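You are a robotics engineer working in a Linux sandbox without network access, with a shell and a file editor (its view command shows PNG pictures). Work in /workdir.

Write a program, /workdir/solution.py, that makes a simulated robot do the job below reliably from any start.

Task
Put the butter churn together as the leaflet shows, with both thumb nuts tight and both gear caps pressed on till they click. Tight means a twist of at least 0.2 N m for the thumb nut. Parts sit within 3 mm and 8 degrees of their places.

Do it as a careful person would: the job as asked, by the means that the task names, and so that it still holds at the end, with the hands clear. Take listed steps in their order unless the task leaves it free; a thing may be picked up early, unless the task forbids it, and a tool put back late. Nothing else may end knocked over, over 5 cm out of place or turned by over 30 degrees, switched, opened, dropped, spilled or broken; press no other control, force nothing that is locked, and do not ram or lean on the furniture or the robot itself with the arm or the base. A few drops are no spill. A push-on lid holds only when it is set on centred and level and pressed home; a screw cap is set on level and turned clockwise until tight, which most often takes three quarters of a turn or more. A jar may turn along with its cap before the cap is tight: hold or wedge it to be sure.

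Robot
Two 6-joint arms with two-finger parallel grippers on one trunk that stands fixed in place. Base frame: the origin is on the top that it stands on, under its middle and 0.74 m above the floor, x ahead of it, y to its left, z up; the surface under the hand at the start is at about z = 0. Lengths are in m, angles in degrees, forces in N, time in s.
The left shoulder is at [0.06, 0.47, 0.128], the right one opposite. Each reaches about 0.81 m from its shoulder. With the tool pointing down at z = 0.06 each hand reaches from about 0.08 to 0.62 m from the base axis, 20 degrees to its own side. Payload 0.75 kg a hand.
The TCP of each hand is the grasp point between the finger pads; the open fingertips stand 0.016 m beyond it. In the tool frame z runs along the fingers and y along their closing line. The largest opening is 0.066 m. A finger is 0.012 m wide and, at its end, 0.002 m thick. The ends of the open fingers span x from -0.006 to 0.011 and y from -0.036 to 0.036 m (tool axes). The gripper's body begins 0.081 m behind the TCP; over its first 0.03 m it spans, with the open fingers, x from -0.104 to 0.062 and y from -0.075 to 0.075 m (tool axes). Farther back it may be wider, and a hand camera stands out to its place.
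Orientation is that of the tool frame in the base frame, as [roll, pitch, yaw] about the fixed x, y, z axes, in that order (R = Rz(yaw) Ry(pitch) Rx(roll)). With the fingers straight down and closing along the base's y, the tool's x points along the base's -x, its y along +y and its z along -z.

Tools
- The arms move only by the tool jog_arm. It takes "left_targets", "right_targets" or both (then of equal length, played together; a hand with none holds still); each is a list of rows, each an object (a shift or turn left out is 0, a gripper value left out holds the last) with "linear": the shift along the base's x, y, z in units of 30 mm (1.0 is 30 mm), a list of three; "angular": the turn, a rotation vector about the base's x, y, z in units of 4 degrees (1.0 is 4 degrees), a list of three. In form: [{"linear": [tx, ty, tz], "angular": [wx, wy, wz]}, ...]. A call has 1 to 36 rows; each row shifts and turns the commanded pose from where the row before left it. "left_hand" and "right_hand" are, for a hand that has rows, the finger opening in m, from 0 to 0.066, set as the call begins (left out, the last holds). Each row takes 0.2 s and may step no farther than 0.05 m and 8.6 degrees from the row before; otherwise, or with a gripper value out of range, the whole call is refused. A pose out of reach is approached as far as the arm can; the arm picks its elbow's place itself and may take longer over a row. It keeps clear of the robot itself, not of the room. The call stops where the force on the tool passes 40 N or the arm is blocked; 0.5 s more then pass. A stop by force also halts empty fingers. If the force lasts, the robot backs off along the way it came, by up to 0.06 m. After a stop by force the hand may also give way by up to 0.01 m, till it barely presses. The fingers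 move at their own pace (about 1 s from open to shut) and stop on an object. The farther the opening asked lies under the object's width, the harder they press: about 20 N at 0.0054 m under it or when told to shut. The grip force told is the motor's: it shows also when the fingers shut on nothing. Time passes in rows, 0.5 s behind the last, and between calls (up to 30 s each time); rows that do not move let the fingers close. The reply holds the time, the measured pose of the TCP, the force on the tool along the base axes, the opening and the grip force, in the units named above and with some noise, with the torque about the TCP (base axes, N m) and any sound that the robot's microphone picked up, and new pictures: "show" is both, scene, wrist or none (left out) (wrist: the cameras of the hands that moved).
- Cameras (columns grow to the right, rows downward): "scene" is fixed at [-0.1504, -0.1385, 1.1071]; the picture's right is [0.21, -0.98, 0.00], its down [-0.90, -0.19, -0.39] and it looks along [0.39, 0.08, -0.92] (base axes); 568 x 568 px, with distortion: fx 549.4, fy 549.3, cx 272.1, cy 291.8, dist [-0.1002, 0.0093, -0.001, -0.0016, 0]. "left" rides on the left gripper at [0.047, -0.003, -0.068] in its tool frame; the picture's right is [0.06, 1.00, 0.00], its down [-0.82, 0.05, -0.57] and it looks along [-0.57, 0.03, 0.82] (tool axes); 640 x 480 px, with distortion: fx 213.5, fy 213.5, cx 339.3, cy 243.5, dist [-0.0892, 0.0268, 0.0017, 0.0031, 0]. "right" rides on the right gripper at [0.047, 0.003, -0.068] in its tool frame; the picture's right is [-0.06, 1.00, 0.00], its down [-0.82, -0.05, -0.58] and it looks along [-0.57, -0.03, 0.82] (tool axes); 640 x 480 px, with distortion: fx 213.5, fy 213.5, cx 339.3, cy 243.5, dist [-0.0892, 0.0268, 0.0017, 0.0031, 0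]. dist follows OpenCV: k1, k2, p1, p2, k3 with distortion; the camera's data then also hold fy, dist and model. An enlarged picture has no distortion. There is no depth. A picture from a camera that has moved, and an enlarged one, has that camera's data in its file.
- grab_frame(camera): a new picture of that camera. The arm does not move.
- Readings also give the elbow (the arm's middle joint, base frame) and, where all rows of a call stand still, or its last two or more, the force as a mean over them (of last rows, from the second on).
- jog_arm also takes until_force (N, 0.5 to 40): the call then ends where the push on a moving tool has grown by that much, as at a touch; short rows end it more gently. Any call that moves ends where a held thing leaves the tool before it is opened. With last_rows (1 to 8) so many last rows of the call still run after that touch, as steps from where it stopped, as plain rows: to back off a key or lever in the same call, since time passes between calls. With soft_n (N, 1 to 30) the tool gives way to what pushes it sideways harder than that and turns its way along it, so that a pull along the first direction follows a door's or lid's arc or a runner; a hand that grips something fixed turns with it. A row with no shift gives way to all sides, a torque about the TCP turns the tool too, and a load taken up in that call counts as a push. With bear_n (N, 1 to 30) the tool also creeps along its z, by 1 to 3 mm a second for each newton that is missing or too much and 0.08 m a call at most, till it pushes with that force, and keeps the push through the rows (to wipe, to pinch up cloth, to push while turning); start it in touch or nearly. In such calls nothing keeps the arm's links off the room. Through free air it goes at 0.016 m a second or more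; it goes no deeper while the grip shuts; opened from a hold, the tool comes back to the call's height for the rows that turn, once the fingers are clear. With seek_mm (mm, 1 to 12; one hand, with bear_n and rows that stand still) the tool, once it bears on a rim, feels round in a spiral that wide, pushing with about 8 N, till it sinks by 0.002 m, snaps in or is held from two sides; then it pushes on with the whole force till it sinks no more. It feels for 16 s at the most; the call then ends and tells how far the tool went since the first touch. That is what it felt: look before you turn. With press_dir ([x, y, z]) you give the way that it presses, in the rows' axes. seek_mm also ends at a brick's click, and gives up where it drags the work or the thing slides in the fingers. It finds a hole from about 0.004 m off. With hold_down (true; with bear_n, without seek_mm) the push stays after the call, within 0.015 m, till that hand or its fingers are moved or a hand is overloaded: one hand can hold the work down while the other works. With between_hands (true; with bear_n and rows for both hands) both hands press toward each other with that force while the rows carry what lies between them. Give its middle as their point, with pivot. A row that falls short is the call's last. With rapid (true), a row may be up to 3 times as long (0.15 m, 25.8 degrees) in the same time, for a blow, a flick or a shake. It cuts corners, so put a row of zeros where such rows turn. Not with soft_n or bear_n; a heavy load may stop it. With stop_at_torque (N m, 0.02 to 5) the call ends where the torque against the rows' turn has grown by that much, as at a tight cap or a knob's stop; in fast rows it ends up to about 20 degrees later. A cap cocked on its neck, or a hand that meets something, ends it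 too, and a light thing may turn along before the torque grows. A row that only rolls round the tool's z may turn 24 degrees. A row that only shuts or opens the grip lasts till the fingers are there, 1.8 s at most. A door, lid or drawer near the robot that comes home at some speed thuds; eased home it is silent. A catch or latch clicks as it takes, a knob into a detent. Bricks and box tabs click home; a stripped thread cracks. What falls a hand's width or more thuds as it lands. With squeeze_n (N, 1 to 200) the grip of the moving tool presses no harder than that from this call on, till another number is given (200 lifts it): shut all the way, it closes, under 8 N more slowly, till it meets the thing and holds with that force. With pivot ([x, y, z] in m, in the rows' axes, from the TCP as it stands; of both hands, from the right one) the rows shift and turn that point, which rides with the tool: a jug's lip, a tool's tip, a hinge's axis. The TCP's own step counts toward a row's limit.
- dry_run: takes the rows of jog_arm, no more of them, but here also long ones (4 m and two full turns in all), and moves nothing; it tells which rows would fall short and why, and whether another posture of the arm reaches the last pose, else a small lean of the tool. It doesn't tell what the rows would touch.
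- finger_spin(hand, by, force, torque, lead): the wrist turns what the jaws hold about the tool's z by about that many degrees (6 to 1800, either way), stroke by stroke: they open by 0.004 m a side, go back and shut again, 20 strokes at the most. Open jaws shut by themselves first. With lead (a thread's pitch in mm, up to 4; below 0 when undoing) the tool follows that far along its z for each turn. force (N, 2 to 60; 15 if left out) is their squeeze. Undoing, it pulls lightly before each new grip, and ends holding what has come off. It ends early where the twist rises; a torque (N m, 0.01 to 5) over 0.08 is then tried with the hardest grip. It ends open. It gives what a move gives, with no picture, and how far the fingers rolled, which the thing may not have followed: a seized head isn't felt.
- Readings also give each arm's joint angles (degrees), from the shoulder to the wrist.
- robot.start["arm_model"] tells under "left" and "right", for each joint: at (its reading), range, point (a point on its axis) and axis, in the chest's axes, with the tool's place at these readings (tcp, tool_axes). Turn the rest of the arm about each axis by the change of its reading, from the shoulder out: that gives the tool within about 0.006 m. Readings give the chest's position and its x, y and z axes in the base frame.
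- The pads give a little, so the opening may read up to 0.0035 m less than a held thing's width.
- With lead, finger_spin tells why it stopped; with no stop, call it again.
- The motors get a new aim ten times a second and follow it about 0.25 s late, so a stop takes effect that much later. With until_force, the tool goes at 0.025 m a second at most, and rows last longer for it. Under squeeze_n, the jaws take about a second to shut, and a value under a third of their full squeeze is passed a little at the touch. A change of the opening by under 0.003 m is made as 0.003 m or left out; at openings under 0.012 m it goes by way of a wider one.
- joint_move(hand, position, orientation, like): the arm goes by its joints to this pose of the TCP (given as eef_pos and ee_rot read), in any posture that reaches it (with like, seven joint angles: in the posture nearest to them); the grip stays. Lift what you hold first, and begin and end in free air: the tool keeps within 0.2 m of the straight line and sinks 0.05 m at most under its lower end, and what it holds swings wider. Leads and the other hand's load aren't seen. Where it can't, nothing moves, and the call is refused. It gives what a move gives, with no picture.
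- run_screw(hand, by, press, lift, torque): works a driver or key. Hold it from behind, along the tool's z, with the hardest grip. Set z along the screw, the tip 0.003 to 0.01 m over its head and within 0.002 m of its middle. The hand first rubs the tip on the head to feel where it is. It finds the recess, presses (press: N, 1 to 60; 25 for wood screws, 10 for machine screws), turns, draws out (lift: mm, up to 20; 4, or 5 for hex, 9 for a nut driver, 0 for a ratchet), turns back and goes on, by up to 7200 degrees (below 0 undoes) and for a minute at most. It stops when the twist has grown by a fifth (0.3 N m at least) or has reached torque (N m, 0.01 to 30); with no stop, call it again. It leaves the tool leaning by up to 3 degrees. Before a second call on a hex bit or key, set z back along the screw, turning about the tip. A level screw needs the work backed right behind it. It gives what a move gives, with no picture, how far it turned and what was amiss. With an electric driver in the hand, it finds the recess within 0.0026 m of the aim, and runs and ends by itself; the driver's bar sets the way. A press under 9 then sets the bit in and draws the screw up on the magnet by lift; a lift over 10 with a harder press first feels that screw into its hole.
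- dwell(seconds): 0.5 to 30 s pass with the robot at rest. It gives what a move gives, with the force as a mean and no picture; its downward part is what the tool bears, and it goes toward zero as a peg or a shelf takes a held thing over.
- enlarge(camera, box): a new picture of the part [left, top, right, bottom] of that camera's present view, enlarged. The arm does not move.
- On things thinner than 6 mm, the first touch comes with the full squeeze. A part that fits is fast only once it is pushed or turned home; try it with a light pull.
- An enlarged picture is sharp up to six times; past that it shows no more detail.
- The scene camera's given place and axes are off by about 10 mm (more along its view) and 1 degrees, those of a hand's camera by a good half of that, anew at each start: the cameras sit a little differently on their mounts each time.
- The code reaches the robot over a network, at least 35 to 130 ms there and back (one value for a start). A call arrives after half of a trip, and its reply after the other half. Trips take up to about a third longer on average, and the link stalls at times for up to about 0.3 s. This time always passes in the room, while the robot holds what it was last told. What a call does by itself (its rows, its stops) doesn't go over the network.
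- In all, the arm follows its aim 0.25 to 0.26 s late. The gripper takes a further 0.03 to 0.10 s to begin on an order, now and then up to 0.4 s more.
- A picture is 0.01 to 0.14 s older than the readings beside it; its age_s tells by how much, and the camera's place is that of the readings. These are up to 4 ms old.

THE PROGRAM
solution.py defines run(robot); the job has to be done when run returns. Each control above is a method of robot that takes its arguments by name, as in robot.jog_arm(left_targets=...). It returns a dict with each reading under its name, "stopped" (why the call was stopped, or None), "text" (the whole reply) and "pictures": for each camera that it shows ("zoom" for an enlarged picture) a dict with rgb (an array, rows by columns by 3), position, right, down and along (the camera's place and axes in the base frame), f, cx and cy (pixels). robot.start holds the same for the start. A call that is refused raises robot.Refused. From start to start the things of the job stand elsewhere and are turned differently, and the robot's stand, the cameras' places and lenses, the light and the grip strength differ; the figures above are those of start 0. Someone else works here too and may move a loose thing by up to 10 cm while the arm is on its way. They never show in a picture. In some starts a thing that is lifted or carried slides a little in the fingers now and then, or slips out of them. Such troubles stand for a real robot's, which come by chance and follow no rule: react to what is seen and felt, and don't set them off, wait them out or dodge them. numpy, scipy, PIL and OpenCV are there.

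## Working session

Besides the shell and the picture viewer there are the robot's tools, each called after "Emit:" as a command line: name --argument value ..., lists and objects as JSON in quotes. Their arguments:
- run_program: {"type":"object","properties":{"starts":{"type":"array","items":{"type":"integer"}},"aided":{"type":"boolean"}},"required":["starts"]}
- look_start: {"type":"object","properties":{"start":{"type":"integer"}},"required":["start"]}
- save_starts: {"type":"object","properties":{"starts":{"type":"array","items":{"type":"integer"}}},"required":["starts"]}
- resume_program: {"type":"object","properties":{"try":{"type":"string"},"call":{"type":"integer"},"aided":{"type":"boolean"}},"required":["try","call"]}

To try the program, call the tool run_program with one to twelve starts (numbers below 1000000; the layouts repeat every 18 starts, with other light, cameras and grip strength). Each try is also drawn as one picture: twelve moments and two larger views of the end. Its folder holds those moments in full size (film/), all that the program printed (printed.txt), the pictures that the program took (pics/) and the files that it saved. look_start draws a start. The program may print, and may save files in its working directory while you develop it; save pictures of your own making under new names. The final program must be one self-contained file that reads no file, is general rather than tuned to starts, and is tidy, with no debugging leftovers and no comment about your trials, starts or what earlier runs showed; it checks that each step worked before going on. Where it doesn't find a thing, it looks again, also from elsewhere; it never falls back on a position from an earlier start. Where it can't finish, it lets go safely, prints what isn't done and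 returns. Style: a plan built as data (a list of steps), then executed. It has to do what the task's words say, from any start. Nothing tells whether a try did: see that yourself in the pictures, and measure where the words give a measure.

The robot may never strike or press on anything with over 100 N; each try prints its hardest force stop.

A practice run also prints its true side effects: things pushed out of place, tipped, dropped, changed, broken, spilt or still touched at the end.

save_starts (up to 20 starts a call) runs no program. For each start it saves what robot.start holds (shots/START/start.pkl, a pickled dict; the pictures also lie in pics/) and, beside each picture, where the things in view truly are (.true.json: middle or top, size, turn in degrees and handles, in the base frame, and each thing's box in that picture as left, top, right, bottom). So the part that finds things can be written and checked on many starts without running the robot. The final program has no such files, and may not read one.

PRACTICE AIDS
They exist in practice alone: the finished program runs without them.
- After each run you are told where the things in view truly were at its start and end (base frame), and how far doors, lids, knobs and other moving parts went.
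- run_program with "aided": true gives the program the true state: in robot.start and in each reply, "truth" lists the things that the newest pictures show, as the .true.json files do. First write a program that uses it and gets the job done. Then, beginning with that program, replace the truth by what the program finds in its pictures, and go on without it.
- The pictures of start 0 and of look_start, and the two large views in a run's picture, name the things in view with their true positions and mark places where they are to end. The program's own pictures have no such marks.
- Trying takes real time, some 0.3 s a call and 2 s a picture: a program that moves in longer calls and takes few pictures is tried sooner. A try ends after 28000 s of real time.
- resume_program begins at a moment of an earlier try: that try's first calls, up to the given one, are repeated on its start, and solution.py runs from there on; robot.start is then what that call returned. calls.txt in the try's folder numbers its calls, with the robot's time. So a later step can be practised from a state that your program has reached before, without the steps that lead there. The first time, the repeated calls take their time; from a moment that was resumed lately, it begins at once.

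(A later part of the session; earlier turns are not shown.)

```bash
cd /workdir; cat src/40_arm.py src/50_calibrate.py
```

```text
# ---------------------------------------------------------------- arms

class Linkage:
    """An arm's geometry. Its six angles, in degrees, are waist, shoulder and elbow, then roll,
    pitch and spin of the wrist; all are zero when the arm points straight ahead."""

    TOOL = pose(axes=np.array([[0, 0, 1.0], [0, 1, 0], [-1, 0, 0]]))

    def __init__(self, model, chest_height):
        points = np.array(model["point"]) * 1000
        tcp = np.array(model["tcp"]) * 1000
        self.shoulder = points[1] + chest_height * Z
        self.upper, self.fore, self.hand = np.linalg.norm(np.diff([*points[[1, 3, 5]], tcp], axis=0), axis=1)
        start = self.angles(pose(tcp + chest_height * Z, np.array(model["tool_axes"]).T))
        real = [0, 1, 3, 4, 5, 6]
        self.limits = np.array(model["range"])[real]
        self.limits[1:3] += (start - np.array(model["at"])[real])[1:3, None]

    def frames(self, angles):
        """The frames of upper arm, forearm and tool."""
        upper = pose(self.shoulder) @ turn(Z, angles[0]) @ turn(Y, angles[1])
        fore = upper @ shift(x=self.upper) @ turn(Y, angles[2]) @ turn(X, angles[3])
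        wrist = fore @ shift(x=self.fore) @ turn(Y, angles[4]) @ turn(X, angles[5])
        return upper, fore, wrist @ shift(x=self.hand) @ self.TOOL

    def tool(self, angles):
        return self.frames(angles)[2]

    def angles(self, tool):
        x, y, z = tool[:3, 3] - self.hand * tool[:3, 2] - self.shoulder
        bend = np.arccos(np.clip((x * x + y * y + z * z - self.upper ** 2 - self.fore ** 2)
                                 / (2 * self.upper * self.fore), -1, 1))
        rise = np.arctan2(z, np.hypot(x, y)) + np.arctan2(self.fore * np.sin(bend), self.upper + self.fore * np.cos(bend))
        waist = np.arctan2(y, x)
        rest = (rotation(waist * Z) @ rotation((bend - rise) * Y)).T @ tool[:3, :3] @ self.TOOL[:3, :3].T
        return np.degrees([waist, -rise, bend, np.arctan2(rest[1, 0], -rest[2, 0]),
                           np.arccos(np.clip(rest[0, 0], -1, 1)), np.arctan2(rest[0, 1], rest[0, 2])])

    def slack(self, angles):
        """How many degrees the arm is from a joint's end, from full stretch and from a straight wrist."""
        return min(np.min(angles - self.limits[:, 0]), np.min(self.limits[:, 1] - angles),
                   (angles[2] - 12) / 2, angles[4] - 12, 100 - abs(angles[3]))


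class Arm:
    """One arm with its hand camera. Poses are true ones unless they are called readings or aims."""

    def __init__(self, robot, name):
        self.robot, self.name = robot, name
        self.linkage = Linkage(robot.start["arm_model"][name], round(1000 * robot.start["chest position"][2]))
        self.offsets = np.zeros(6)
        self.flange = np.eye(4)
        self.lens = View(robot.start["pictures"][name])
        self.note(robot.start)
        self.aim = self.reading
        self.mount = self.told_mount = inverse(self.reading) @ self.lens.frame
        self.jaws = self.opening
        self.load = None

    def note(self, reply):
        position, angles, force = (np.array(reply[f"{self.name}_{key}"]) for key in ("eef_pos", "ee_rot", "wrist_force"))
        self.reading = pose(1000 * position, Rotation.from_euler("xyz", angles, degrees=True).as_matrix())
        self.force = force
        self.opening = 1000 * reply[f"{self.name}_opening"]
        self.reply = reply
        return reply

    def true(self, reading):
        return self.linkage.tool(self.linkage.angles(reading) + self.offsets) @ self.flange

    def angles(self, tool):
        """The angles that the motors read when the tool truly is at that pose."""
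        return self.linkage.angles(tool @ inverse(self.flange)) - self.offsets

    def told(self, tool):
        return self.linkage.tool(self.angles(tool))

    @property
    def tool(self):
        return self.true(self.reading)

    def slack(self, tool):
        return self.linkage.slack(self.angles(tool))

    def raised(self, tool, height, inward=0.0):
        """That pose at least so high, and drawn toward the shoulder as asked or as reach demands."""
        home = (self.linkage.shoulder - tool[:3, 3]) * [1, 1, 0]
        inward = min(inward, max(np.linalg.norm(home) - 220, 0))
        for extra in range(0, 200, 10):
            result = pose(max(height - tool[2, 3], 0) * Z + (inward + extra) * unit(home)) @ tool
            if self.slack(result) > min(3, self.slack(tool) - 0.01):
                return result
        return tool

    def sweep(self, first, last):
        """Joint angles from first to last, in steps that a row can take."""
        shares = np.linspace(0, 1, 7)
        tools = [self.linkage.tool(first + share * (last - first)) for share in shares]
        count = int(6 * max(max(gap(a, b) / 36, np.degrees(np.linalg.norm(difference(a, b)[3:])) / 7.5)
                            for a, b in zip(tools, tools[1:]))) + 1
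        return [first + (last - first) * (i + 1) / count for i in range(count)]

    def rows(self, aims):
        rows = []
        for aim in aims:
            rows.append({"linear": ((aim[:3, 3] - self.aim[:3, 3]) / 30).tolist(),
                         "angular": (np.degrees(rotation_vector(aim[:3, :3] @ self.aim[:3, :3].T)) / 4).tolist()})
            self.aim = aim
        return rows

    def jog(self, aims, jaws=None, **options):
        """Plays the aims, one for each row."""
        if jaws is not None:
            self.jaws = float(np.clip(jaws, 0, 66))
            options[f"{self.name}_hand"] = self.jaws / 1000
        for first in range(0, len(aims), 36):
            self.note(self.robot.jog_arm(**{f"{self.name}_targets": self.rows(aims[first:first + 36])}, **options))
            if self.reply["stopped"] or gap(self.aim, self.reading) > 30:
                self.aim = self.reading
                break
        return self.reply

    def go(self, goal, step=20.0, **options):
        """Moves straight toward the goal, by as much as the tool is short of it."""
        target = self.told(goal)
        aim = pose(self.aim[:3, 3] + target[:3, 3] - self.reading[:3, 3],
                   target[:3, :3] @ self.reading[:3, :3].T @ self.aim[:3, :3])
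        return self.jog(between(self.aim, aim, step), **options)

    def settle(self, goal, across=0.8, along=1.5, tries=4):
        """Corrects the aim till the tool is that near the goal."""
        for _ in range(tries):
            miss = goal[:3, 3] - self.tool[:3, 3]
            if np.hypot(*miss[:2]) < across and abs(miss[2]) < along:
                return True
            self.go(goal)
        return False

    def grip(self, jaws, **options):
        """Opens or shuts the fingers and waits for them."""
        return self.jog([self.aim] * (2 + int(abs(jaws - self.opening) / 15)), jaws, **options)

    def picture(self, around=None, radius=0.0):
        """A new picture, if asked enlarged to a ball round that point."""
        if around is None:
            picture = self.robot.grab_frame(camera=self.name)["pictures"][self.name]
        else:
            self.lens.frame = self.tool @ self.mount
            half = np.clip(radius * self.lens.scale(around), 40, 230) * np.array([4 / 3, 1])
            size = np.array([self.lens.width, self.lens.height])
            middle = np.clip(self.lens.project(around), half, size - half)
            box = np.r_[middle - half, middle + half].round().astype(int).tolist()
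            picture = self.robot.enlarge(camera=self.name, box=box)["pictures"]["zoom"]
        view = View(picture)
        view.arm, view.reading = self, view.frame @ inverse(self.told_mount)
        view.screens = [(finger, self.posed(view).tool) for finger in fingers(round(self.opening))]
        return view

    def posed(self, view):
        view.tool = self.true(view.reading)
        view.frame = view.tool @ self.mount
        return view


def gap(first, second):
    return np.linalg.norm(first[:3, 3] - second[:3, 3])


def between(start, end, step=40.0, degrees=7.0):
    """Poses along the straight way, the end included."""
    way, spin = end[:3, 3] - start[:3, 3], rotation_vector(end[:3, :3] @ start[:3, :3].T)
    count = int(max(np.linalg.norm(way) / step, np.degrees(np.linalg.norm(spin)) / degrees)) + 1
    return [pose(start[:3, 3] + share * way, rotation(share * spin) @ start[:3, :3])
            for share in np.arange(1, count + 1) / count]


def upright(position, azimuth=0.0, lean=0.0):
    """A tool pose with the fingers down. The camera looks toward the azimuth; a lean tips the
    fingers that way too."""
    return pose(position) @ turn(Z, azimuth) @ turn(Y, 180 - lean)


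# ---------------------------------------------------------------- calibration

class Map:
    """A grid over the table's top."""

    def __init__(self, low, high, pitch):
        self.low, self.pitch = np.array(low, float), pitch
        self.points = np.stack(np.meshgrid(*(np.arange(a, b, pitch) for a, b in zip(low, high)), indexing="ij"), -1)

    def sample(self, view, image, height):
        """The image laid out on the grid at that height, and where the view really shows it."""
        points = np.dstack([self.points, np.full(self.points.shape[:2], height)])
        pixels = view.project(points).astype(np.float32)
        ahead = unit(points - view.eye) @ view.frame[:3, 2] > 0.5
        free = cv2.remap(view.free, pixels, None, cv2.INTER_NEAREST) > 0
        return cv2.remap(image, pixels, None, cv2.INTER_LINEAR), ahead & free

    def stencil(self, shape, reach):
        """A function of x and y, sampled at this grid's pitch."""
        steps = np.arange(-(reach // self.pitch), reach // self.pitch + 1) * self.pitch
        return shape(np.stack(np.meshgrid(steps, steps, indexing="ij"), -1)).astype(np.float32)


def locate_camera(arm):
    """Finds how the camera sits on the hand from its view of the fingers."""
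    view = arm.picture(apply(arm.tool, (5, 0, 0)), 48)
    view.frame = arm.told_mount
    edges = finger_edges(arm.opening)
    guesses = [np.eye(4)] + [place for _, place in slide(view, edges, np.eye(4), 12, keep=2)]
    best = max((fit([view], edges, guess, firmness(8, 8, 3, 3), (24, 14, 9, 6, 4, 3, 2)) for guess in guesses),
               key=lambda found: found.score)
    arm.mount = inverse(best.place) @ arm.told_mount
    return best


def board_view(view):
    """The view with the boards in white on black; the red lid counts as hiding them."""
    image = view.blurred(1.0)
    red, green, blue = np.moveaxis(image, 2, 0)
    light = image.mean(2)
    mask = (light < 0.6 * np.percentile(light[view.free > 0], 75)) & (red > 1.12 * green) & (red > 1.2 * blue)
    mask = cv2.morphologyEx(mask.astype(np.uint8), cv2.MORPH_OPEN, np.ones((5, 5)))
    mask = cv2.morphologyEx(mask, cv2.MORPH_CLOSE, np.ones((9, 9)))
    result = view.showing(np.dstack([200 * mask] * 3))
    result.free = view.free * cv2.erode((red < 2.5 * green + 15).astype(np.uint8), np.ones((13, 13)))
    return result


def guess_boards(views):
    """The two boards' rough places: the dasher board is the one farther left."""
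    table = Map((20, -760), (600, 600), 8)
    votes, looks = np.zeros((2, *table.points.shape[:2]), np.float32)
    for view in views:
        mask, seen = table.sample(view, view.rgb[..., 0], BOARD_HEIGHT)
        votes += seen * (mask / 100 - 1)
        looks += seen
    scores = {}
    for spin in range(-130, -49, 5):
        def square(points):
            reach = np.abs(points @ turn(Z, spin)[:2, :2]).max(-1)
            return (reach < 120) - 1.0 * ((reach > 140) & (reach < 165))
        scores[spin] = cv2.filter2D(votes / (looks + 0.5), -1, table.stencil(square, 240), borderType=cv2.BORDER_CONSTANT)
    spins, scores = list(scores), np.array(list(scores.values()))
    places = []
    for _ in BOARDS:
        spin, *cell = np.unravel_index(scores.argmax(), scores.shape)
        middle = table.points[tuple(cell)]
        places.append(shift(*middle) @ turn(Z, spins[spin]))
        scores[:, np.linalg.norm(table.points - middle, axis=2) < 250] = -np.inf
    return dict(zip(BOARDS, sorted(places, key=lambda place: -place[1, 3])))


def calibrate(arms, views):
    """Finds the offsets of both arms' joints together with the boards' places, so that the
    boards' edges fit in all views. Gives those places and how well they fit."""
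    masks = [board_view(view) for view in views]
    guesses = guess_boards(masks)
    spread = np.r_[[1.5, 0.7, 0.7, 3, 1.5, 3, 0.3, 0.3, 0.3, 0.15, 0.15, 0.15] * 2, [40, 40, 8] * 2]

    def arrange(values):
        for arm, own in zip(arms, values[:24].reshape(2, 12)):
            arm.offsets, arm.flange = own[:6], pose(own[6:9], rotation(np.radians(own[9:])))
        boards = [guess @ shift(x, y) @ turn(Z, spin) for guess, (x, y, spin) in zip(guesses.values(), values[24:].reshape(2, 3))]
        return boards, [view.arm.true(view.reading) @ view.arm.mount for view in views]

    values = np.zeros(len(spread))
    for reach in (40, 40, 28, 20, 14, 14, 10, 10, 8, 6, 5, 4, 3, 3, 2.5, 2.5):
        nudged = [arrange(values + step) for step in 1e-3 * np.eye(len(values))]
        boards, cameras = arrange(values)
        matrix, pull, scores = np.diag(spread ** -2.0), -values / spread ** 2, []
        for (i, view), (j, shape) in product(enumerate(masks if reach > 7 else views), enumerate(BOARDS.values())):
            view.frame = cameras[i]
            trace = Trace(view, shape, boards[j], limit=200)
            if len(trace.points) < 10:
                continue
            width = 0.4 * reach
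            gaps, trust, best = trace.search(reach).pulls(boards[j], width)
            slopes = trace.jacobian(boards[j]) @ np.array(
                [difference(boards[j], cameras[i] @ inverse(c[i]) @ b[j]) * 1e3 for b, c in nudged]).T
            weighted = slopes.T * trace.weight * trace.contour * trust / (9 * width ** 2)
            matrix, pull = matrix + weighted @ slopes, pull + weighted @ gaps
            scores.extend(best[trace.contour])
        values += np.linalg.solve(matrix, pull)
    boards, _ = arrange(values)
    for view in views:
        view.arm.posed(view)
    return dict(zip(BOARDS, boards)), float(np.mean(scores))
```

```bash
cd /workdir; cat src/60_scene.py dev/harness.py dev/common.py dev/e3.py tools/lib.py tools/build.py tools/replay.py
```

```text
# ---------------------------------------------------------------- the table and the ways over it

@dataclass(eq=False)
class Thing:
    """A part. While an arm holds it, `grip` is its pose in that arm's tool frame."""

    kind: Kind
    place: np.ndarray
    grip: np.ndarray = None
    fitted: bool = False

    @property
    def middle(self):
        return apply(self.place, self.kind.middle)

    @property
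    def tilt(self):
        return angle_between(self.place[:3, 2], Z)


def placed(frame, balls):
    return np.c_[apply(frame, balls[:, :3]), balls[:, 3]]


JAR_BALLS = np.array([(*polar(56.5, angle), z, 2) for angle in range(0, 360, 8) for z in (45, 70, 95, 117)])
LEAFLET_BALLS = np.array([(0.454 * up + 6, y, 0.891 * up, 8) for up in range(0, 300, 14) for y in range(-210, 211, 15)])
ROBOT_BALLS = np.array([(0, 0, z, 60 if z < 60 else 35) for z in range(0, 500, 20)]
                       + [(60 + x, side * 470 + y, z, 10) for side in (1, -1) for radius, z in ((98, 10), (60, 45), (60, 70))
                          for x, y in polar(radius, np.arange(0, 360, 8))])


class Scene:
    """What is known of the table: the fixed things, the parts and the arms."""

    def __init__(self, robot):
        self.robot = robot
        self.arms = [Arm(robot, "left"), Arm(robot, "right")]
        self.boards = {}
        self.stand = self.leaflet = None
        self.things = []

    def obstacles(self, *without):
        balls = [ROBOT_BALLS] + [placed(place, BOARDS[name].balls()) for name, place in self.boards.items()]
        if self.stand is not None:
            balls.append(placed(self.stand, np.vstack([STAND.balls(), JAR_BALLS])))
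        if self.leaflet is not None:
            balls.append(placed(self.leaflet, LEAFLET_BALLS))
        return np.vstack(balls + [placed(thing.place, thing.kind.balls) for thing in self.things
                                  if thing.grip is None and thing not in without])

    def ground(self, points):
        """The height of the table, board or plate under the points."""
        heights = np.zeros(np.shape(points)[:-1])
        slabs = [(place, BOARD_SIZES[name], BOARD_HEIGHT) for name, place in self.boards.items()]
        for place, size, top in slabs + [(self.stand, (200, 140), PLATE_TOP)] * (self.stand is not None):
            heights[np.all(np.abs(apply(inverse(place), points)[..., :2]) < np.array(size) / 2, -1)] = top
        return heights

    def room(self, hulls, frame, obstacles):
        """How far those solids are from the nearest obstacle or from the ground."""
        corners = apply(frame, np.vstack([hull.corners for hull in hulls]))
        near = obstacles[np.all((obstacles[:, :3] > corners.min(0) - 70) & (obstacles[:, :3] < corners.max(0) + 70), 1)]
        local = apply(inverse(frame), near[:, :3])
        return min(np.min(corners[:, 2] - self.ground(corners)),
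                   *(np.min(hull.distance(local) - near[:, 3], initial=40) for hull in hulls))

    def body_room(self, arm, tool, obstacles):
        upper, fore, _ = arm.linkage.frames(arm.angles(tool))
        tall = obstacles[obstacles[:, 2] > 90]
        return min(self.room(GRIPPER_BODY, tool, obstacles), *(self.room([ARM_LINK], link, tall) for link in (upper, fore)))

    def travel_room(self, arm, tool, obstacles):
        rooms = [self.body_room(arm, tool, obstacles), self.room(fingers(round(max(arm.opening, arm.jaws))), tool, obstacles)]
        rooms += [self.room([arm.load.kind.hull], tool @ arm.load.grip, obstacles)] if arm.load else []
        return min(rooms)

    def route(self, arm, goal):
        """The lowest way to the goal that keeps clear of everything, as legs of joint angles."""
        obstacles = self.obstacles()
        ends = [arm.tool, goal]
        rooms = [self.travel_room(arm, end, obstacles) for end in ends]
        best, best_margin = None, -np.inf
        for height, inward in product((0, 80, 120, 160, 200, 240, 280, 310), (0, 90)):
            high = [arm.raised(end, height, inward) for end in ends]
            stops = [arm.angles(end) for end in (ends[0], *high, goal)]
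            legs = [arm.sweep(first, last) for first, last in zip(stops, stops[1:]) if np.abs(last - first).max() > 0.01]
            margin = np.inf
            for angles in sum(legs, []):
                tool = arm.linkage.tool(angles + arm.offsets)
                needed = min(25, *(room + 0.2 * gap(tool, end) - 2 for room, end in zip(rooms, ends)))
                margin = min(margin, self.travel_room(arm, tool, obstacles) - needed)
                if margin < min(best_margin, 0):
                    break
            if margin > best_margin:
                best, best_margin = legs, margin
            if margin >= 0:
                break
        return best

    def travel(self, arm, goal, jaws=None):
        if jaws is not None:
            arm.jaws = jaws
        aims = [arm.linkage.tool(angles) for leg in self.route(arm, goal) for angles in leg + leg[-1:]]
        arm.jog(between(arm.aim, aims[0]) + aims[1:] if aims else [arm.aim], jaws)
        if len(aims) > 4:
            arm.aim = moved(arm.aim, 0.25 * difference(arm.aim, arm.reading))
import pickle, os, sys, time
np.set_printoptions(precision=2,suppress=True,linewidth=200)
START=int(os.getcwd().split('start')[-1].split('_')[0]) if 'start' in os.getcwd() else -1
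DEG=np.array([1,1,1,57.3,57.3,57.3])
class Dev: calls=0; clock=0; n=0; truth={}; shots=[]; base=0
_log=open('log.txt','w',buffering=1) if START>=0 else sys.stdout
def log(*a): print(f'[{Dev.calls} {Dev.clock:.0f}s]',*a,file=_log)
class Proxy:
    def __init__(s,robot): s.r=robot; s.start=robot.start; s.Refused=robot.Refused; s.seen(robot.start)
    def seen(s,r):
        if 'clock' in r: Dev.clock=r['clock']
        if r.get('truth'): Dev.truth=r['truth']
    def __getattr__(s,name):
        def call(**k):
            Dev.calls+=1; r=getattr(s.r,name)(**k); s.seen(r)
            extra=[l for l in r['text'].split('\n') if not l.startswith(('clock','left_','right_','chest','truth')) and 'allow a turn' not in l and l]
            if r['stopped'] or (extra and name not in ('enlarge','grab_frame','dry_run')): log('  >>',name,r['stopped'],' | '.join(extra)[:400])
            return r
        return call
def draw(view,items,screens=(),k=1):
    im=np.ascontiguousarray(view.rgb[...,::-1]).copy()
    for j,(shape,place) in enumerate(items):
        t=Trace(view,shape,place,screens,limit=400)
        for p,c in zip(t.pixels,t.contour): cv2.circle(im,tuple((p*16).astype(int).tolist()),14,[(0,255,0),(255,0,255),(255,255,0)][j%3] if c else (0,255,255),-1,cv2.LINE_AA,4)
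    return im
def snap(tag,view,items=(),screens=()):
    if START<0: return
    os.makedirs('dbg',exist_ok=True); Dev.n+=1; im=draw(view,items,screens); name=f'{Dev.n:03d}_{Dev.calls}_{tag}'.replace(' ','-')
    cv2.putText(im,name,(3,18),0,0.6,(0,0,0),3); cv2.putText(im,name,(3,18),0,0.6,(255,255,255),1); cv2.imwrite(f'dbg/{name}.jpg',im)
    pic=dict(png=cv2.imencode('.png',view.rgb)[1],f=view.focal[0],fy=view.focal[1],cx=view.centre[0],cy=view.centre[1],dist=view.distortion)
    arm=getattr(view,'arm',None)
    pickle.dump(dict(tag=tag,pic=pic,frame=view.frame,tool=getattr(view,'tool',None),opening=arm.opening if arm else None,places=[p for _,p in items]),open(f'dbg/{name}.pkl','wb'))
def scene_snap(robot,tag,point,radius=60):
    v=View(robot.start['pictures']['scene']) if 'scene' in robot.start.get('pictures',{}) else View(robot.grab_frame(camera='scene')['pictures']['scene'])
    c=v.project(point); h=max(radius*v.scale(point),45); c=np.clip(c,h,567-h)
    snap(tag,View(robot.enlarge(camera='scene',box=np.r_[c-h,c+h].astype(int).tolist())['pictures']['zoom']))
KINDS={k.name:k for k in list(globals().values()) if isinstance(k,Kind)}
class Packer(pickle.Pickler):
    def persistent_id(s,o):
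        if isinstance(o,Kind): return 'K'+o.name
        if isinstance(o,Proxy): return 'R'
        if isinstance(o,type) and o.__name__ in globals() and globals()[o.__name__] is o and o.__module__==Thing.__module__: return 'C'+o.__name__
def checkpoint(scene,tag):
    for a in scene.arms: a.reply={k:v for k,v in a.reply.items() if k!='pictures'}
    Packer(open(f'state_{tag}.pkl','wb')).dump((scene,Dev.calls)); log('CHECKPOINT',tag,'call',Dev.calls)
def restore(robot,path):
    class U(pickle.Unpickler):
        def persistent_load(s,k): return robot if k=='R' else KINDS[k[1:]] if k[0]=='K' else globals()[k[1:]]
    scene,Dev.calls=U(open(path,'rb')).load(); return scene
NAMES={'dasher shaft':SHAFT,'churn paddle':PADDLE,'paddle spacer':SPACER,'churn lid':LID,'thumb nut':NUT,'shaft bushing':BUSHING,'crank wheel':WHEEL,'small gear':GEAR,'gear cap':CAP}
def true_place(t): return shift(*(1e3*np.array(t['centre'][:2])),1e3*t['foot_top_z'][0])@turn(Z,t['yaw'])
def survey(scene):
    views=[]
    for a,s in zip(scene.arms,(1,-1)): scene.travel(a,upright((300,480*s,260)))
    for a,s in zip(scene.arms,(1,-1)):
        f=locate_camera(a); log('fingers',f.score)
        for i,(x,y,az) in enumerate([(300,480,0),(170,330,0),(330,290,45),(350,100,-10),(200,90,-50),(250,260,-80)]):
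            scene.travel(a,upright((x,y*s,255),az*s)); v=a.picture(); v.cover(fingers(66),v.tool); v.screens=[]; views.append(v)
        scene.travel(a,upright((300,480*s,260)))
    scene.boards,score=calibrate(scene.arms,views); log('calib',score,[a.offsets for a in scene.arms])
    return views
def aided_scene(robot):
    scene=Scene(robot); T=robot.start['truth']; views=survey(scene)
    for t in T:
        if t['name'] in NAMES: scene.things.append(Thing(NAMES[t['name']],true_place(t)))
        if t['name']=='churn stand': scene.stand=true_place(t)
        if t['name']=='churn leaflet': scene.leaflet=true_place(t)@turn(Z,90)@shift(-96)
    return scene
def relook(scene,arm,shape,place,middle,size,tag,prior=None,reach=20,spins=(0,)):
    v=arm.picture(apply(place,middle),size*1.3+reach*0.6); prior=firmness(10,1.5,1.5,10) if prior is None else prior
    c=[fit([v],shape,p,prior,(12,8,5,4,3),anchor=place@turn(Z,s)) for s in spins for _,p in slide(v,shape,place@turn(Z,s),reach,keep=2)]
    f=max(c,key=lambda f:f.score); log(tag,'score %.2f'%f.score,difference(place,f.place)*DEG); snap(tag,v,[(shape,f.place)]); return f.place
def pick(scene,arm,th,az,lean=0,squeeze=None,grip=None):
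    k=th.kind; grip=k.grip if grip is None else grip; jaws=min(66,k.width+16)
    def grasp():
        a=az
        if len(k.azimuths)<20: a=min((heading(th.place)+x for x in k.azimuths),key=lambda x:abs(wrapped(x-az)))
        return upright(apply(th.place,grip),a,lean)@pose(-PINCH)
    up=k.height-grip[2]+30
    scene.travel(arm,shift(z=up)@grasp(),jaws=66)
    th.place=relook(scene,arm,k.shape,th.place,k.middle,k.size,'see '+k.name,spins=(0,) if k.period==0 else (0,-4,4))
    g=grasp(); arm.go(shift(z=up-20)@g,jaws=jaws); arm.settle(shift(z=up-20)@g,1,3); arm.go(shift(z=2)@g,step=8); arm.settle(g,1,1.2)
    log('at grasp',difference(g,arm.tool)*DEG,arm.force)
    arm.grip(0,**({} if squeeze is None else dict(squeeze_n=squeeze))); log('shut',arm.opening,arm.reply[arm.name+'_grip_force'],difference(g,arm.tool)*DEG,arm.force)
    th.grip=inverse(arm.tool)@th.place; arm.load=th
    inhand(scene,arm,'shut')
    arm.go(shift(z=40)@g,step=8); inhand(scene,arm,'lifted')
def inhand(scene,arm,tag):
    th=arm.load; k=th.kind; p=arm.tool@th.grip; v=arm.picture(apply(p,k.middle),k.size*1.4+3); p=v.tool@th.grip
    c=[fit([v],k.shape,q,firmness(3,3,6,6),(20,14,9,6,4,3),anchor=p) for q in [p]+[q for _,q in slide(v,k.shape,p,6,keep=2)]]; f=max(c,key=lambda f:f.score)
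    g=inverse(v.tool)@f.place; log(tag,k.name,'score %.2f'%f.score,'change',difference(th.grip,g)*DEG,'tilt %.1f'%angle_between(f.place[:3,2],Z),'open',arm.opening,arm.force); th.grip=g; th.place=f.place
    snap(tag+' '+k.name,v,[(k.shape,f.place)])
def putback(scene,arm,place):
    th=arm.load; g=place@inverse(th.grip); arm.go(shift(z=3)@g,step=8); arm.settle(g,1.2,1.2); arm.grip(min(66,th.kind.width+14)); th.place=place; th.grip=None; arm.load=None
    arm.go(shift(z=th.kind.height+30)@arm.tool)
def azi(arm,p): d=p-arm.linkage.shoulder; return np.degrees(np.arctan2(d[1],d[0]))
def watch(scene,obs,point,tag,r=25,items=()): v=obs.picture(np.array(point),r); snap('obs '+tag,v,items)
def target(scene,arm,shape,place,point,size,tag,offs,prior):
    base=arm.tool; views=[]; scr=[]
    for o in offs:
        arm.go(pose(base[:3,:3]@np.array(o))@base); v=arm.picture(apply(place,point),size)
        if arm.load: v.screens.append((arm.load.kind.shape,v.tool@arm.load.grip))
        views.append(v)
    c=[fit(views,shape,p,prior,(14,10,7,5,4,3),anchor=place) for p in [place]+[q for _,q in slide(views[0],shape,place,10,keep=3)]]; f=max(c,key=lambda f:f.score)
    log(tag,'score %.2f'%f.score,difference(place,f.place)*DEG,f.place[:3,3])
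    for v in views: snap(tag,v,[(shape,f.place)])
    return f.place
def lower(scene,arm,obs,place,entry,until,tag,step=3):
    th=arm.load; goal=lambda h: shift(z=h)@place@inverse(th.grip)
    arm.go(goal(entry+8)); ok=arm.settle(goal(entry+5),0.5,2,5)
    def state(): return ((arm.tool@th.grip)[:3,3]-place[:3,3],arm.force,arm.aim[:3,3]-arm.reading[:3,3])
    log(tag,'hover',ok,*state()); watch(scene,obs,place[:3,3]+entry*Z,tag+' hover')
    h=entry+5
    while h>until:
        d=step if h>entry-9 else 8; d=min(d,h-until); h-=d
        miss=goal(h)[:3,3]-arm.tool[:3,3]; arm.jog([shift(0.5*miss[0],0.5*miss[1],-d)@arm.aim]); log('   h',h,*state())
        if state()[0][2]-h>8: log('blocked'); break
    watch(scene,obs,(arm.tool@th.grip)[:3,3],tag+' down'); inhand(scene,arm,'down')
def release(scene,arm,place,up):
    th=arm.load; arm.grip(th.kind.width+10); th.place=place; th.grip=None; arm.load=None; arm.go(shift(z=up)@arm.tool)
def run(robot):
    robot=Proxy(robot); scene=aided_scene(robot); L,R=scene.arms
    get=lambda k,i=0:[t for t in scene.things if t.kind is k][i]
    for arm,s in ((R,-1),(L,1)):
        c=scene.stand[:3,3]; az=azi(arm,c)
        scene.travel(arm,upright(c+[*polar(-20,az),195],az+30*s)); views=[]
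        for o,a in (((0,0,0),0),((-70,0,0),0),((-70,50,0),0),((-70,-50,0),0)):
            arm.go(pose(turn(Z,az)[:3,:3]@np.array(o))@upright(c+[*polar(-20,az),195],az)); views.append(arm.picture(c+70*Z,120))
        f=max((fit(views,STAND,p,firmness(10,2,.5,3),(14,10,7,5,4,3),anchor=scene.stand) for _,p in slide(views[0],STAND,scene.stand,20,keep=3)),key=lambda f:f.score)
        log('stand',f.score,difference(scene.stand,f.place)*DEG)
        for v in views: snap('stand',v,[(STAND,f.place)])
        if arm is R: scene.travel(R,upright(c+[-120,-110,150],45,50))
    scene.stand=f.place
    th=get(SHAFT); pick(scene,L,th,azi(L,th.middle)); c=scene.stand[:3,3]; az=azi(L,c)
    def over(th,place,h,az=az):
        t=place@inverse(th.grip); spin=wrapped(az-(heading(t@turn(Y,180))),th.kind.period) if th.kind.period else 0
        spin=wrapped(az-heading(t@turn(Y,180)))-spin
        place=place@turn(Z,spin); return place, shift(z=h)@place@inverse(th.grip)
    seat=shift(*c[:2],BEARING_TOP-20); seat,t=over(th,seat,108); scene.travel(L,shift(*polar(-25,az))@t); inhand(scene,L,'over')
    L.go(shift(*polar(-25,az),-75)@t); inhand(scene,L,'low')
    b=target(scene,L,BEARING,shift(*c[:2]),BEARING_TOP*Z,22,'bearing',[(0,0,0),(-10,0,0)],firmness(5,1.5,.3,1))
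    seat[:3,3]=apply(b,(0,0,BEARING_TOP-20)); lower(scene,L,R,seat,20,-3,'shaft'); release(scene,L,L.tool@th.grip,50); shaft=th
    watch(scene,R,c+50*Z,'shaft in',30); watch(scene,R,c+130*Z,'shaft top',30); checkpoint(scene,'shaft')
    for th,z in ((get(PADDLE),22.5),(get(SPACER),44.5),(get(PADDLE,1),58.5)):
        pick(scene,L,th,azi(L,th.middle)); seat,t=over(th,shaft.place@shift(z=z),130-z+12); scene.travel(L,shift(*polar(-30,az))@t); inhand(scene,L,'over')
        shaft.place=target(scene,L,SHAFT.shape,shaft.place,95*Z,48,'shaft',[(0,0,0),(-25,25,0),(-25,-25,0)],firmness(3,2,2,8))
        seat,t=over(th,shaft.place@shift(z=z),130-z+12); lower(scene,L,R,seat,130-z,max(0,50-z),th.kind.name,4); release(scene,L,seat,110-z)
        watch(scene,R,c+80*Z,'in',50); checkpoint(scene,f'z{z:.0f}')
import glob, pickle, sys, json, os
sys.path.insert(0,'/workdir/tools')
from plot import *
for f in sorted(glob.glob('/workdir/src/*.py')): exec(compile(open(f).read(),f,'exec'))
np.set_printoptions(precision=2,suppress=True,linewidth=200)
def draw(view,items,screens=(),im=None,k=1):
    if im is None: im=cv2.resize(view.rgb[...,::-1].copy(),None,fx=k,fy=k,interpolation=cv2.INTER_CUBIC)
    for j,(shape,place) in enumerate(items):
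        t=Trace(view,shape,place,screens,limit=3000)
        for p,w,c in zip(t.pixels,t.weight,t.contour):
            cv2.circle(im,tuple(((p+0.5)*k*16-8).astype(int).tolist()),14,[(0,255,0),(255,0,255),(255,255,0)][j%3] if c else (0,255,255),-1,cv2.LINE_AA,4)
    return im
def label(im,s): cv2.putText(im,s,(3,14),0,0.5,(0,0,0),3); cv2.putText(im,s,(3,14),0,0.5,(255,255,255),1); return im
def crop(im,c,w,h,out=None):
    u,v=int(c[0]-w/2),int(c[1]-h/2); M=np.float32([[1,0,-u],[0,1,-v]]); im=cv2.warpAffine(im,M,(int(w),int(h)))
    return im if out is None else cv2.resize(im,out,interpolation=cv2.INTER_AREA if out[0]<w else cv2.INTER_CUBIC)
import sys,glob
parts=[open(f).read() for f in sorted(glob.glob('/workdir/src/*.py'))]
for f in sys.argv[1:]: parts.append('\n\n'+open(f).read())
open('/workdir/solution.py','w').write(''.join(parts))
compile(''.join(parts),'solution.py','exec'); print('built',sum(p.count('\n') for p in parts),'lines')
exec(open('/workdir/tools/lib.py').read())
import time
class R: pass
def load(path):
    D=pickle.load(open(path,'rb')); r=R(); r.start=D['start']; A={n:Arm(r,n) for n in ('left','right')}
    def mk(d):
        a=A[d['hand']]; v=View(d['pic']); v.arm=a; v.reading=v.frame@inverse(a.told_mount); return a.posed(v)
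    return D,A,mk
def calibrated(path,verbose=False):
    D,A,mk=load(path)
    for n,a in A.items():
        ms=[]
        for d in [d for d in D['out'] if d['tag']=='finger' and d['hand']==n]:
            a.picture=lambda *x,d=d: mk(d); f=locate_camera(a); ms.append(a.mount)
            if verbose: print('  ',n,'finger score %.2f'%f.score,difference(a.told_mount,a.mount)*[1,1,1,57.3,57.3,57.3])
        del a.picture
    V={}
    for tag in ('raw','zoom'):
        V[tag]=[mk(d) for d in D['out'] if d['tag']==tag]
        for v in V[tag]: v.cover(fingers(66),v.tool)
    t=time.time(); boards,score=calibrate(list(A.values()),V['raw'])
    for v in V['zoom']: v.arm.posed(v)
    if verbose:
        print('  score %.2f t %.1f'%(score,time.time()-t))
        for n,a in A.items(): print('  ',n,'off',a.offsets,'flange',difference(np.eye(4),a.flange)*[1,1,1,57.3,57.3,57.3])
        for n,b in boards.items():
            t=[x for x in D['start']['truth'] if x['name']==n]
            if t: print('  ',n,b[:2,3]-np.array(t[0]['centre'][:2])*1e3,'%.1f'%(heading(b)-t[0]['yaw']))
    return D,A,V,boards
```

```bash
cd /workdir; ls runs/011_start12 runs/011_start12/dbg runs/011_start5/dbg; cat tools/bundle.py; cat tools/mont.py; ls start0 start0/pics shots/0 shots/0/pics
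```

```text
runs/011_start12:
calls.txt
dbg
film
film.png
log.txt
pics
printed.txt
solution.py
state_shaft.pkl
state_z22.pkl
state_z44.pkl
state_z58.pkl

runs/011_start12/dbg:
001_39_stand.jpg
001_39_stand.pkl
002_39_stand.jpg
002_39_stand.pkl
003_39_stand.jpg
003_39_stand.pkl
004_39_stand.jpg
004_39_stand.pkl
005_49_stand.jpg
005_49_stand.pkl
006_49_stand.jpg
006_49_stand.pkl
007_49_stand.jpg
007_49_stand.pkl
008_49_stand.jpg
008_49_stand.pkl
009_51_see-shaft.jpg
009_51_see-shaft.pkl
010_58_shut-shaft.jpg
010_58_shut-shaft.pkl
011_60_lifted-shaft.jpg
011_60_lifted-shaft.pkl
012_62_over-shaft.jpg
012_62_over-shaft.pkl
013_64_low-shaft.jpg
013_64_low-shaft.pkl
014_68_bearing.jpg
014_68_bearing.pkl
015_68_bearing.jpg
015_68_bearing.pkl
016_75_obs-shaft-hover.jpg
016_75_obs-shaft-hover.pkl
017_83_obs-shaft-down.jpg
017_83_obs-shaft-down.pkl
018_84_down-shaft.jpg
018_84_down-shaft.pkl
019_87_obs-shaft-in.jpg
019_87_obs-shaft-in.pkl
020_88_obs-shaft-top.jpg
020_88_obs-shaft-top.pkl
021_90_see-paddle.jpg
021_90_see-paddle.pkl
022_98_shut-paddle.jpg
022_98_shut-paddle.pkl
023_100_lifted-paddle.jpg
023_100_lifted-paddle.pkl
024_102_over-paddle.jpg
024_102_over-paddle.pkl
025_108_shaft.jpg
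025_108_shaft.pkl
026_108_shaft.jpg
026_108_shaft.pkl
027_108_shaft.jpg
027_108_shaft.pkl
028_115_obs-paddle-hover.jpg
028_115_obs-paddle-hover.pkl
029_129_obs-paddle-down.jpg
029_129_obs-paddle-down.pkl
030_130_down-paddle.jpg
030_130_down-paddle.pkl
031_133_obs-in.jpg
031_133_obs-in.pkl
032_135_see-spacer.jpg
032_135_see-spacer.pkl
033_145_shut-spacer.jpg
033_145_shut-spacer.pkl
034_147_lifted-spacer.jpg
034_147_lifted-spacer.pkl
035_149_over-spacer.jpg
035_149_over-spacer.pkl
036_155_shaft.jpg
036_155_shaft.pkl
037_155_shaft.jpg
037_155_shaft.pkl
038_155_shaft.jpg
038_155_shaft.pkl
039_162_obs-spacer-hover.jpg
039_162_obs-spacer-hover.pkl
040_176_obs-spacer-down.jpg
040_176_obs-spacer-down.pkl
041_177_down-spacer.jpg
041_177_down-spacer.pkl
042_180_obs-in.jpg
042_180_obs-in.pkl
043_182_see-paddle.jpg
043_182_see-paddle.pkl
044_191_shut-paddle.jpg
044_191_shut-paddle.pkl
045_193_lifted-paddle.jpg
045_193_lifted-paddle.pkl
046_195_over-paddle.jpg
046_195_over-paddle.pkl
047_201_shaft.jpg
047_201_shaft.pkl
048_201_shaft.jpg
048_201_shaft.pkl
049_201_shaft.jpg
049_201_shaft.pkl
050_208_obs-paddle-hover.jpg
050_208_obs-paddle-hover.pkl
051_221_obs-paddle-down.jpg
051_221_obs-paddle-down.pkl
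052_222_down-paddle.jpg
052_222_down-paddle.pkl
053_225_obs-in.jpg
053_225_obs-in.pkl

runs/011_start5/dbg:
001_39_stand.jpg
001_39_stand.pkl
002_39_stand.jpg
002_39_stand.pkl
003_39_stand.jpg
003_39_stand.pkl
004_39_stand.jpg
004_39_stand.pkl
005_49_stand.jpg
005_49_stand.pkl
006_49_stand.jpg
006_49_stand.pkl
007_49_stand.jpg
007_49_stand.pkl
008_49_stand.jpg
008_49_stand.pkl
009_51_see-shaft.jpg
009_51_see-shaft.pkl
010_60_shut-shaft.jpg
010_60_shut-shaft.pkl
011_62_lifted-shaft.jpg
011_62_lifted-shaft.pkl
012_64_over-shaft.jpg
012_64_over-shaft.pkl
013_66_low-shaft.jpg
013_66_low-shaft.pkl
014_70_bearing.jpg
014_70_bearing.pkl
015_70_bearing.jpg
015_70_bearing.pkl
016_77_obs-shaft-hover.jpg
016_77_obs-shaft-hover.pkl
017_85_obs-shaft-down.jpg
017_85_obs-shaft-down.pkl
018_86_down-shaft.jpg
018_86_down-shaft.pkl
019_89_obs-shaft-in.jpg
019_89_obs-shaft-in.pkl
020_90_obs-shaft-top.jpg
020_90_obs-shaft-top.pkl
021_92_see-paddle.jpg
021_92_see-paddle.pkl
022_97_shut-paddle.jpg
022_97_shut-paddle.pkl
023_99_lifted-paddle.jpg
023_99_lifted-paddle.pkl
024_101_over-paddle.jpg
024_101_over-paddle.pkl
025_107_shaft.jpg
025_107_shaft.pkl
026_107_shaft.jpg
026_107_shaft.pkl
027_107_shaft.jpg
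027_107_shaft.pkl
028_114_obs-paddle-hover.jpg
028_114_obs-paddle-hover.pkl
029_128_obs-paddle-down.jpg
029_128_obs-paddle-down.pkl
030_129_down-paddle.jpg
030_129_down-paddle.pkl
031_132_obs-in.jpg
031_132_obs-in.pkl
032_134_see-spacer.jpg
032_134_see-spacer.pkl
033_139_shut-spacer.jpg
033_139_shut-spacer.pkl
034_141_lifted-spacer.jpg
034_141_lifted-spacer.pkl
035_143_over-spacer.jpg
035_143_over-spacer.pkl
036_149_shaft.jpg
036_149_shaft.pkl
037_149_shaft.jpg
037_149_shaft.pkl
038_149_shaft.jpg
038_149_shaft.pkl
039_156_obs-spacer-hover.jpg
039_156_obs-spacer-hover.pkl
040_170_obs-spacer-down.jpg
040_170_obs-spacer-down.pkl
041_171_down-spacer.jpg
041_171_down-spacer.pkl
042_174_obs-in.jpg
042_174_obs-in.pkl
043_176_see-paddle.jpg
043_176_see-paddle.pkl
044_181_shut-paddle.jpg
044_181_shut-paddle.pkl
045_183_lifted-paddle.jpg
045_183_lifted-paddle.pkl
046_185_over-paddle.jpg
046_185_over-paddle.pkl
047_191_shaft.jpg
047_191_shaft.pkl
048_191_shaft.jpg
048_191_shaft.pkl
049_191_shaft.jpg
049_191_shaft.pkl
050_198_obs-paddle-hover.jpg
050_198_obs-paddle-hover.pkl
051_211_obs-paddle-down.jpg
051_211_obs-paddle-down.pkl
052_212_down-paddle.jpg
052_212_down-paddle.pkl
053_215_obs-in.jpg
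053_215_obs-in.pkl
exec(open('/workdir/tools/lib.py').read())
from scipy.spatial import cKDTree
def bundle(fn,P,free,groups,reaches=(8,5,4,3,3,2.5),prior=None,sig=1.0):
    """groups: list of dict(views,place[,screens])"""
    P=dict(P); P0=dict(P); prior=firmness(30,30,10,10) if prior is None else prior
    for reach in reaches:
      for rep in range(2):
        sh=fn(**P); alts=[fn(**{**P,k:P[k]+0.002}) for k in free]; n=len(free); G=len(groups)
        H=np.zeros((n+6*G,)*2); b=np.zeros(n+6*G); res=[]
        for gi,g in enumerate(groups):
            for v in g['views']:
                t=Trace(v,sh,g['place'],g.get('screens',()),limit=3000)
                if len(t.points)<3: continue
                t.search(reach); gaps,trust,best=t.pulls(g['place'],reach*0.35); Jp=t.jacobian(g['place'])
                eye=apply(inverse(g['place']),v.eye); J=np.zeros((len(gaps),n+6*G)); J[:,n+6*gi:n+6*gi+6]=Jp
                for k,a in enumerate(alts):
                    pts=a.outline(eye)[0]; d,i=cKDTree(pts).query(t.points); J[:,k]=np.where(d<0.02,np.sum((pts[i]-t.points)*Jp[:,:3],1)/0.002,0)
                w=t.weight*trust/(reach*0.35)**2/4; H+=(J.T*w)@J; b+=(J.T*w)@gaps; res+=list(gaps[best>0.3]); g['score']=t.weight@best/t.weight.sum()
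            s=slice(n+6*gi,n+6*gi+6); H[s,s]+=g.get('prior',prior)
            if 'anchor' in g: b[s]+=g.get('prior',prior)@difference(g['place'],g['anchor'])
        for k,key in enumerate(free): H[k,k]+=sig**-2; b[k]+=(P0[key]-P[key])*sig**-2*0.3
        x=np.linalg.solve(H,b)
        for k,key in enumerate(free): P[key]+=x[k]
        for gi,g in enumerate(groups): g['place']=moved(g['place'],x[n+6*gi:n+6*gi+6])
    sd=np.sqrt(np.diag(np.linalg.inv(H)))
    print(' '.join(f'{k}={P[k]:.2f}({sd[i]:.2f})' for i,k in enumerate(free)),'| rms %.2f'%np.std(res),'scores',np.array([g['score'] for g in groups]))
    return P
def init(D,idx,shape,place,reach=25,spins=(0,),prior=None):
    views=[View(D[i]['pic']) for i in idx]; best=None; prior=firmness(10,10,4,5) if prior is None else prior
    for sp in spins:
        for s,p in slide(views[0],shape,place@turn(Z,sp),reach,keep=3):
            f=fit(views[:1],shape,p,prior,(14,10,7,4))
            if len(views)>1: f=fit(views,shape,f.place,prior,(14,10,7,4))
            if best is None or f.score>best.score: best=f
    return dict(views=views,place=best.place,idx=idx,start=place)
def show(groups,shape,size=(400,300),fitbox=True):
    out=[]
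    for g in groups:
        for v in g['views']:
            im=draw(v,[(shape,g['place'])],k=2); px=Trace(v,shape,g['place']).pixels
            if len(px) and fitbox:
                lo,hi=px.min(0),px.max(0); h=min(max((hi-lo)[1],(hi-lo)[0]*0.75)*1.15+10,480); im=crop(im,lo+hi,h*2/0.75,h*2,size)
            else: im=cv2.resize(im,size,interpolation=cv2.INTER_AREA)
            out.append(im)
    return out
import sys
from PIL import Image
out=sys.argv[1]; cols=int(sys.argv[2]); sc=float(sys.argv[3]); fs=sys.argv[4:]
ims=[Image.open(f).convert('RGB') for f in fs]
ims=[i.resize((int(i.width*sc),int(i.height*sc)),Image.LANCZOS) for i in ims]
w=max(i.width for i in ims); h=max(i.height for i in ims)
W=Image.new('RGB',(w*cols,h*((len(ims)+cols-1)//cols)))
for j,i in enumerate(ims): W.paste(i,(w*(j%cols),h*(j//cols)))
W.save(out)
shots/0:
pics
start.pkl

shots/0/pics:
000_left.json
000_left.png
000_left.true.json
000_right.json
000_right.png
000_right.true.json
000_scene.json
000_scene.png
000_scene.true.json

start0:
pics

start0/pics:
000_left.json
000_left.png
000_right.json
000_right.png
000_scene.json
000_scene.png
```

```bash
cd /workdir; python3 tools/mont.py /tmp/m.png 3 0.8 runs/011_start12/dbg/{001,002,005,007,014,016}_*.jpg runs/011_start12/dbg/{019,020,025}_*.jpg; cat runs/011_start12/log.txt | cut -c1-170 | head -60
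```

```text
[3 6s] fingers 0.9785525023299017
[17 22s] fingers 0.9347342155176389
[30 38s] calib 0.8951089492663801 [array([ 1.02, -0.12, -0.22, -2.62, -0.67, -0.  ]), array([ 0.95,  0.49, -0.82, -2.34, -0.88, -3.34])]
[39 50s] stand 0.4304282004761721 [ 1.53  4.37  3.66 -0.11  0.68  0.26]
[49 64s] stand 0.47077633954772535 [ 0.98  4.54  3.17  0.31 -0.63  0.23]
[51 68s] see shaft score 0.71 [ 1.15  3.66  0.05  0.55 -0.06 -0.24]
[56 73s] at grasp [-0.45  0.55  0.74 -0.1  -0.09  0.06] [0.7 0.2 0.5]
[57 75s] shut 6.8 25.1 [-0.27 -0.37  1.21  0.2   0.01 -0.05] [0.  0.6 2.8]
[58 75s] shut shaft score 0.73 change [ 0.52  0.42  0.62  0.15  0.02 -0.69] tilt 0.7 open 6.8 [0.  0.6 2.8]
[60 77s] lifted shaft score 0.73 change [ 2.39  4.1   0.01  2.3  -1.28 -2.85] tilt 1.6 open 6.7 [ 0.9  0.1 -1.5]
[62 82s] over shaft score 0.64 change [-0.12 -0.09  0.37  0.11  0.01 -0.85] tilt 1.2 open 6.7 [ 2.8 -5.6  1.5]
[64 83s] low shaft score 0.65 change [ 0.14  0.1   0.23  0.09 -0.07 -0.11] tilt 0.3 open 6.7 [ 2.1 -4.6 -0.4]
[68 85s] bearing score 0.35 [-0.43  0.16  3.56 -0.06 -0.14 -0.09] [272.11   9.18   3.56]
[74 90s] shaft hover False [-1.13  0.23 22.94] [ 0.6 -0.2 -2.3] [ 0.39 -2.28 12.75]
[76 91s]    h 22 [ 0.48 -2.82 23.15] [ 2.8 -5.3  1.2] [-0.3  -0.25  9.55]
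[77 92s]    h 19 [ 0.16 -2.36 19.95] [ 1.8 -4.7 -0.2] [-0.2   0.38  9.75]
[78 93s]    h 16 [-0.18 -1.16 17.23] [ 3.2 -4.6  0.8] [ 0.25 -0.03  9.45]
[79 94s]    h 13 [-0.12 -0.35 15.22] [ 2.8 -4.9  1.3] [ 0.57 -0.66  8.45]
[80 94s]    h 10 [ 0.31 -0.91 14.32] [ 2.4 -3.8  0.7] [ 0.54 -0.54  6.35]
[81 95s]    h 2 [ 0.28 -0.4   3.81] [ 2.4 -5.6 -0.4] [ 0.77 -0.96  8.85]
[82 96s]    h -3 [ 0.02 -0.61 -0.08] [ 2.  -4.6  1.7] [ 1.14 -1.15  7.75]
[84 96s] down shaft score 0.53 change [-0.31 -0.13 -0.81 -0.24  0.24 -0.97] tilt 0.3 open 6.8 [ 2.  -4.6  1.7]
[88 99s] CHECKPOINT shaft call 88
[90 103s] see paddle score 0.76 [ 2.45  2.88  0.01  0.51 -0.07 -0.12]
[96 108s] at grasp [-0.26 -0.38  0.94  0.06  0.04  0.3 ] [-0.4 -0.2  1. ]
[97 110s] shut 23.900000000000002 24.8 [ 0.04 -0.09  1.83  0.15 -0.07  0.29] [ 0.1 -1.8  5.4]
[98 110s] shut paddle score 0.79 change [0.13 0.08 0.43 0.29 0.06 0.08] tilt 0.8 open 23.900000000000002 [ 0.1 -1.8  5.4]
[100 112s] lifted paddle score 0.72 change [ 0.05  0.03  0.11  0.08 -0.32  0.03] tilt 0.7 open 23.900000000000002 [ 0.4 -0.5 -2. ]
[102 115s] over paddle score 0.65 change [ 0.03 -0.06 -0.31 -0.4  -0.1  -0.26] tilt 0.7 open 23.8 [-2.7  3.9 -1.2]
[108 118s] shaft score 0.48 [-0.09 -0.16  0.38 -0.06  0.03 -0.67] [271.78   8.99  27.04]
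[114 123s] paddle hover False [  0.02   0.33 111.3 ] [ 0.2 -1.5  0.3] [1.06 0.93 1.11]
[116 124s]    h 108.5 [  0.28   0.4  105.4 ] [ 0.9 -3.1  1. ] [0.69 0.81 3.01]
[117 125s]    h 104.5 [  0.13   0.5  101.41] [ 2.2 -2.6  1.8] [0.58 0.61 3.01]
[118 126s]    h 100.5 [ 0.3  -0.48 98.8 ] [ 1.5 -2.5  0.4] [0.32 1.37 1.61]
[119 127s]    h 96.5 [ 0.32 -0.26 92.81] [ 0.8 -2.8  1.7] [0.01 1.48 3.61]
[120 127s]    h 88.5 [ 0.14  0.31 82.71] [ 1.8 -4.3 -0.2] [-0.15  1.22  5.71]
[121 128s]    h 80.5 [-0.09  0.69 73.82] [ 3.1 -4.2 -0.1] [-0.16  0.83  6.61]
[122 129s]    h 72.5 [-0.05  0.31 66.22] [ 1.7 -4.6  0.5] [-0.27  0.98  6.21]
[123 130s]    h 64.5 [-0.48  1.29 55.92] [ 1.6 -4.1  0.5] [ 0.02 -0.01  8.51]
[124 130s]    h 56.5 [-0.17  0.76 50.  ] [ 1.4 -3.8  0.1] [-0.1  -0.06  6.41]
[125 131s]    h 48.5 [ 0.36  0.43 43.08] [ 1.6 -3.5  0.1] [-0.53 -0.1   5.31]
[126 132s]    h 40.5 [ 0.05  0.95 35.7 ] [ 1.5 -1.7  0.5] [-0.47 -0.84  4.71]
[127 133s]    h 32.5 [-0.26  1.26 28.88] [ 0.4 -1.6 -0.4] [-0.18 -1.65  3.51]
[128 134s]    h 27.5 [ 0.23  0.42 27.08] [-0.2 -0.6  0.7] [-0.5  -1.56  0.31]
[130 134s] down paddle score 0.61 change [-0.09  0.02  0.1   0.12  0.12  0.13] tilt 0.3 open 23.8 [-0.2 -0.6  0.7]
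[133 136s] CHECKPOINT z22 call 133
[135 140s] see spacer score 0.68 [-3.05  2.15  1.17  0.35  0.1  -0.95]
[143 147s] at grasp [ 0.12 -0.28  0.82  0.1   0.08  0.04] [-0.1  0.   0.6]
[144 149s] shut 23.0 25.1 [-0.97  0.08  0.79  0.1  -0.32  0.13] [ 0.1 -1.   5. ]
[145 149s] shut spacer score 0.65 change [-0.14  0.16  0.11 -0.19 -0.08  0.  ] tilt 0.2 open 23.0 [ 0.1 -1.   5. ]
[147 151s] lifted spacer score 0.67 change [-0.01  0.05 -0.06  0.14  0.12 -0.  ] tilt 1.4 open 23.0 [-0.1 -0.8 -2. ]
[149 155s] over spacer score 0.61 change [-0.03 -0.1   0.01 -0.11  0.16 -0.  ] tilt 0.4 open 23.0 [-1.9  3.2 -1.2]
[155 158s] shaft score 0.32 [-1.04 -0.51 -0.21 -0.22  0.42 -1.24] [271.3   10.04  26.83]
[161 163s] spacer hover False [ 0.53  0.24 88.42] [ 0.2 -0.6 -0.5] [-1.2   2.92  6.36]
[163 164s]    h 86.5 [ 0.86 -0.53 87.32] [ 0.7 -2.2  1.5] [-1.79  3.54  3.46]
[164 165s]    h 82.5 [ 0.6   0.02 81.42] [ 1.2 -3.   1.2] [-2.03  3.31  5.36]
[165 165s]    h 78.5 [ 0.48  0.22 76.23] [ 2.5 -3.2  0.8] [-2.27  3.15  6.56]
[166 166s]    h 74.5 [ 0.14  0.94 70.73] [ 2.5 -4.2  0.9] [-2.26  2.41  8.06]
[167 167s]    h 66.5 [ 0.35  0.47 63.73] [ 1.3 -4.2  1.1] [-2.6   2.43  7.06]
[168 168s]    h 58.5 [ 0.03  0.65 55.53] [ 2.6 -4.4  1.1] [-2.54  2.08  7.26]
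```

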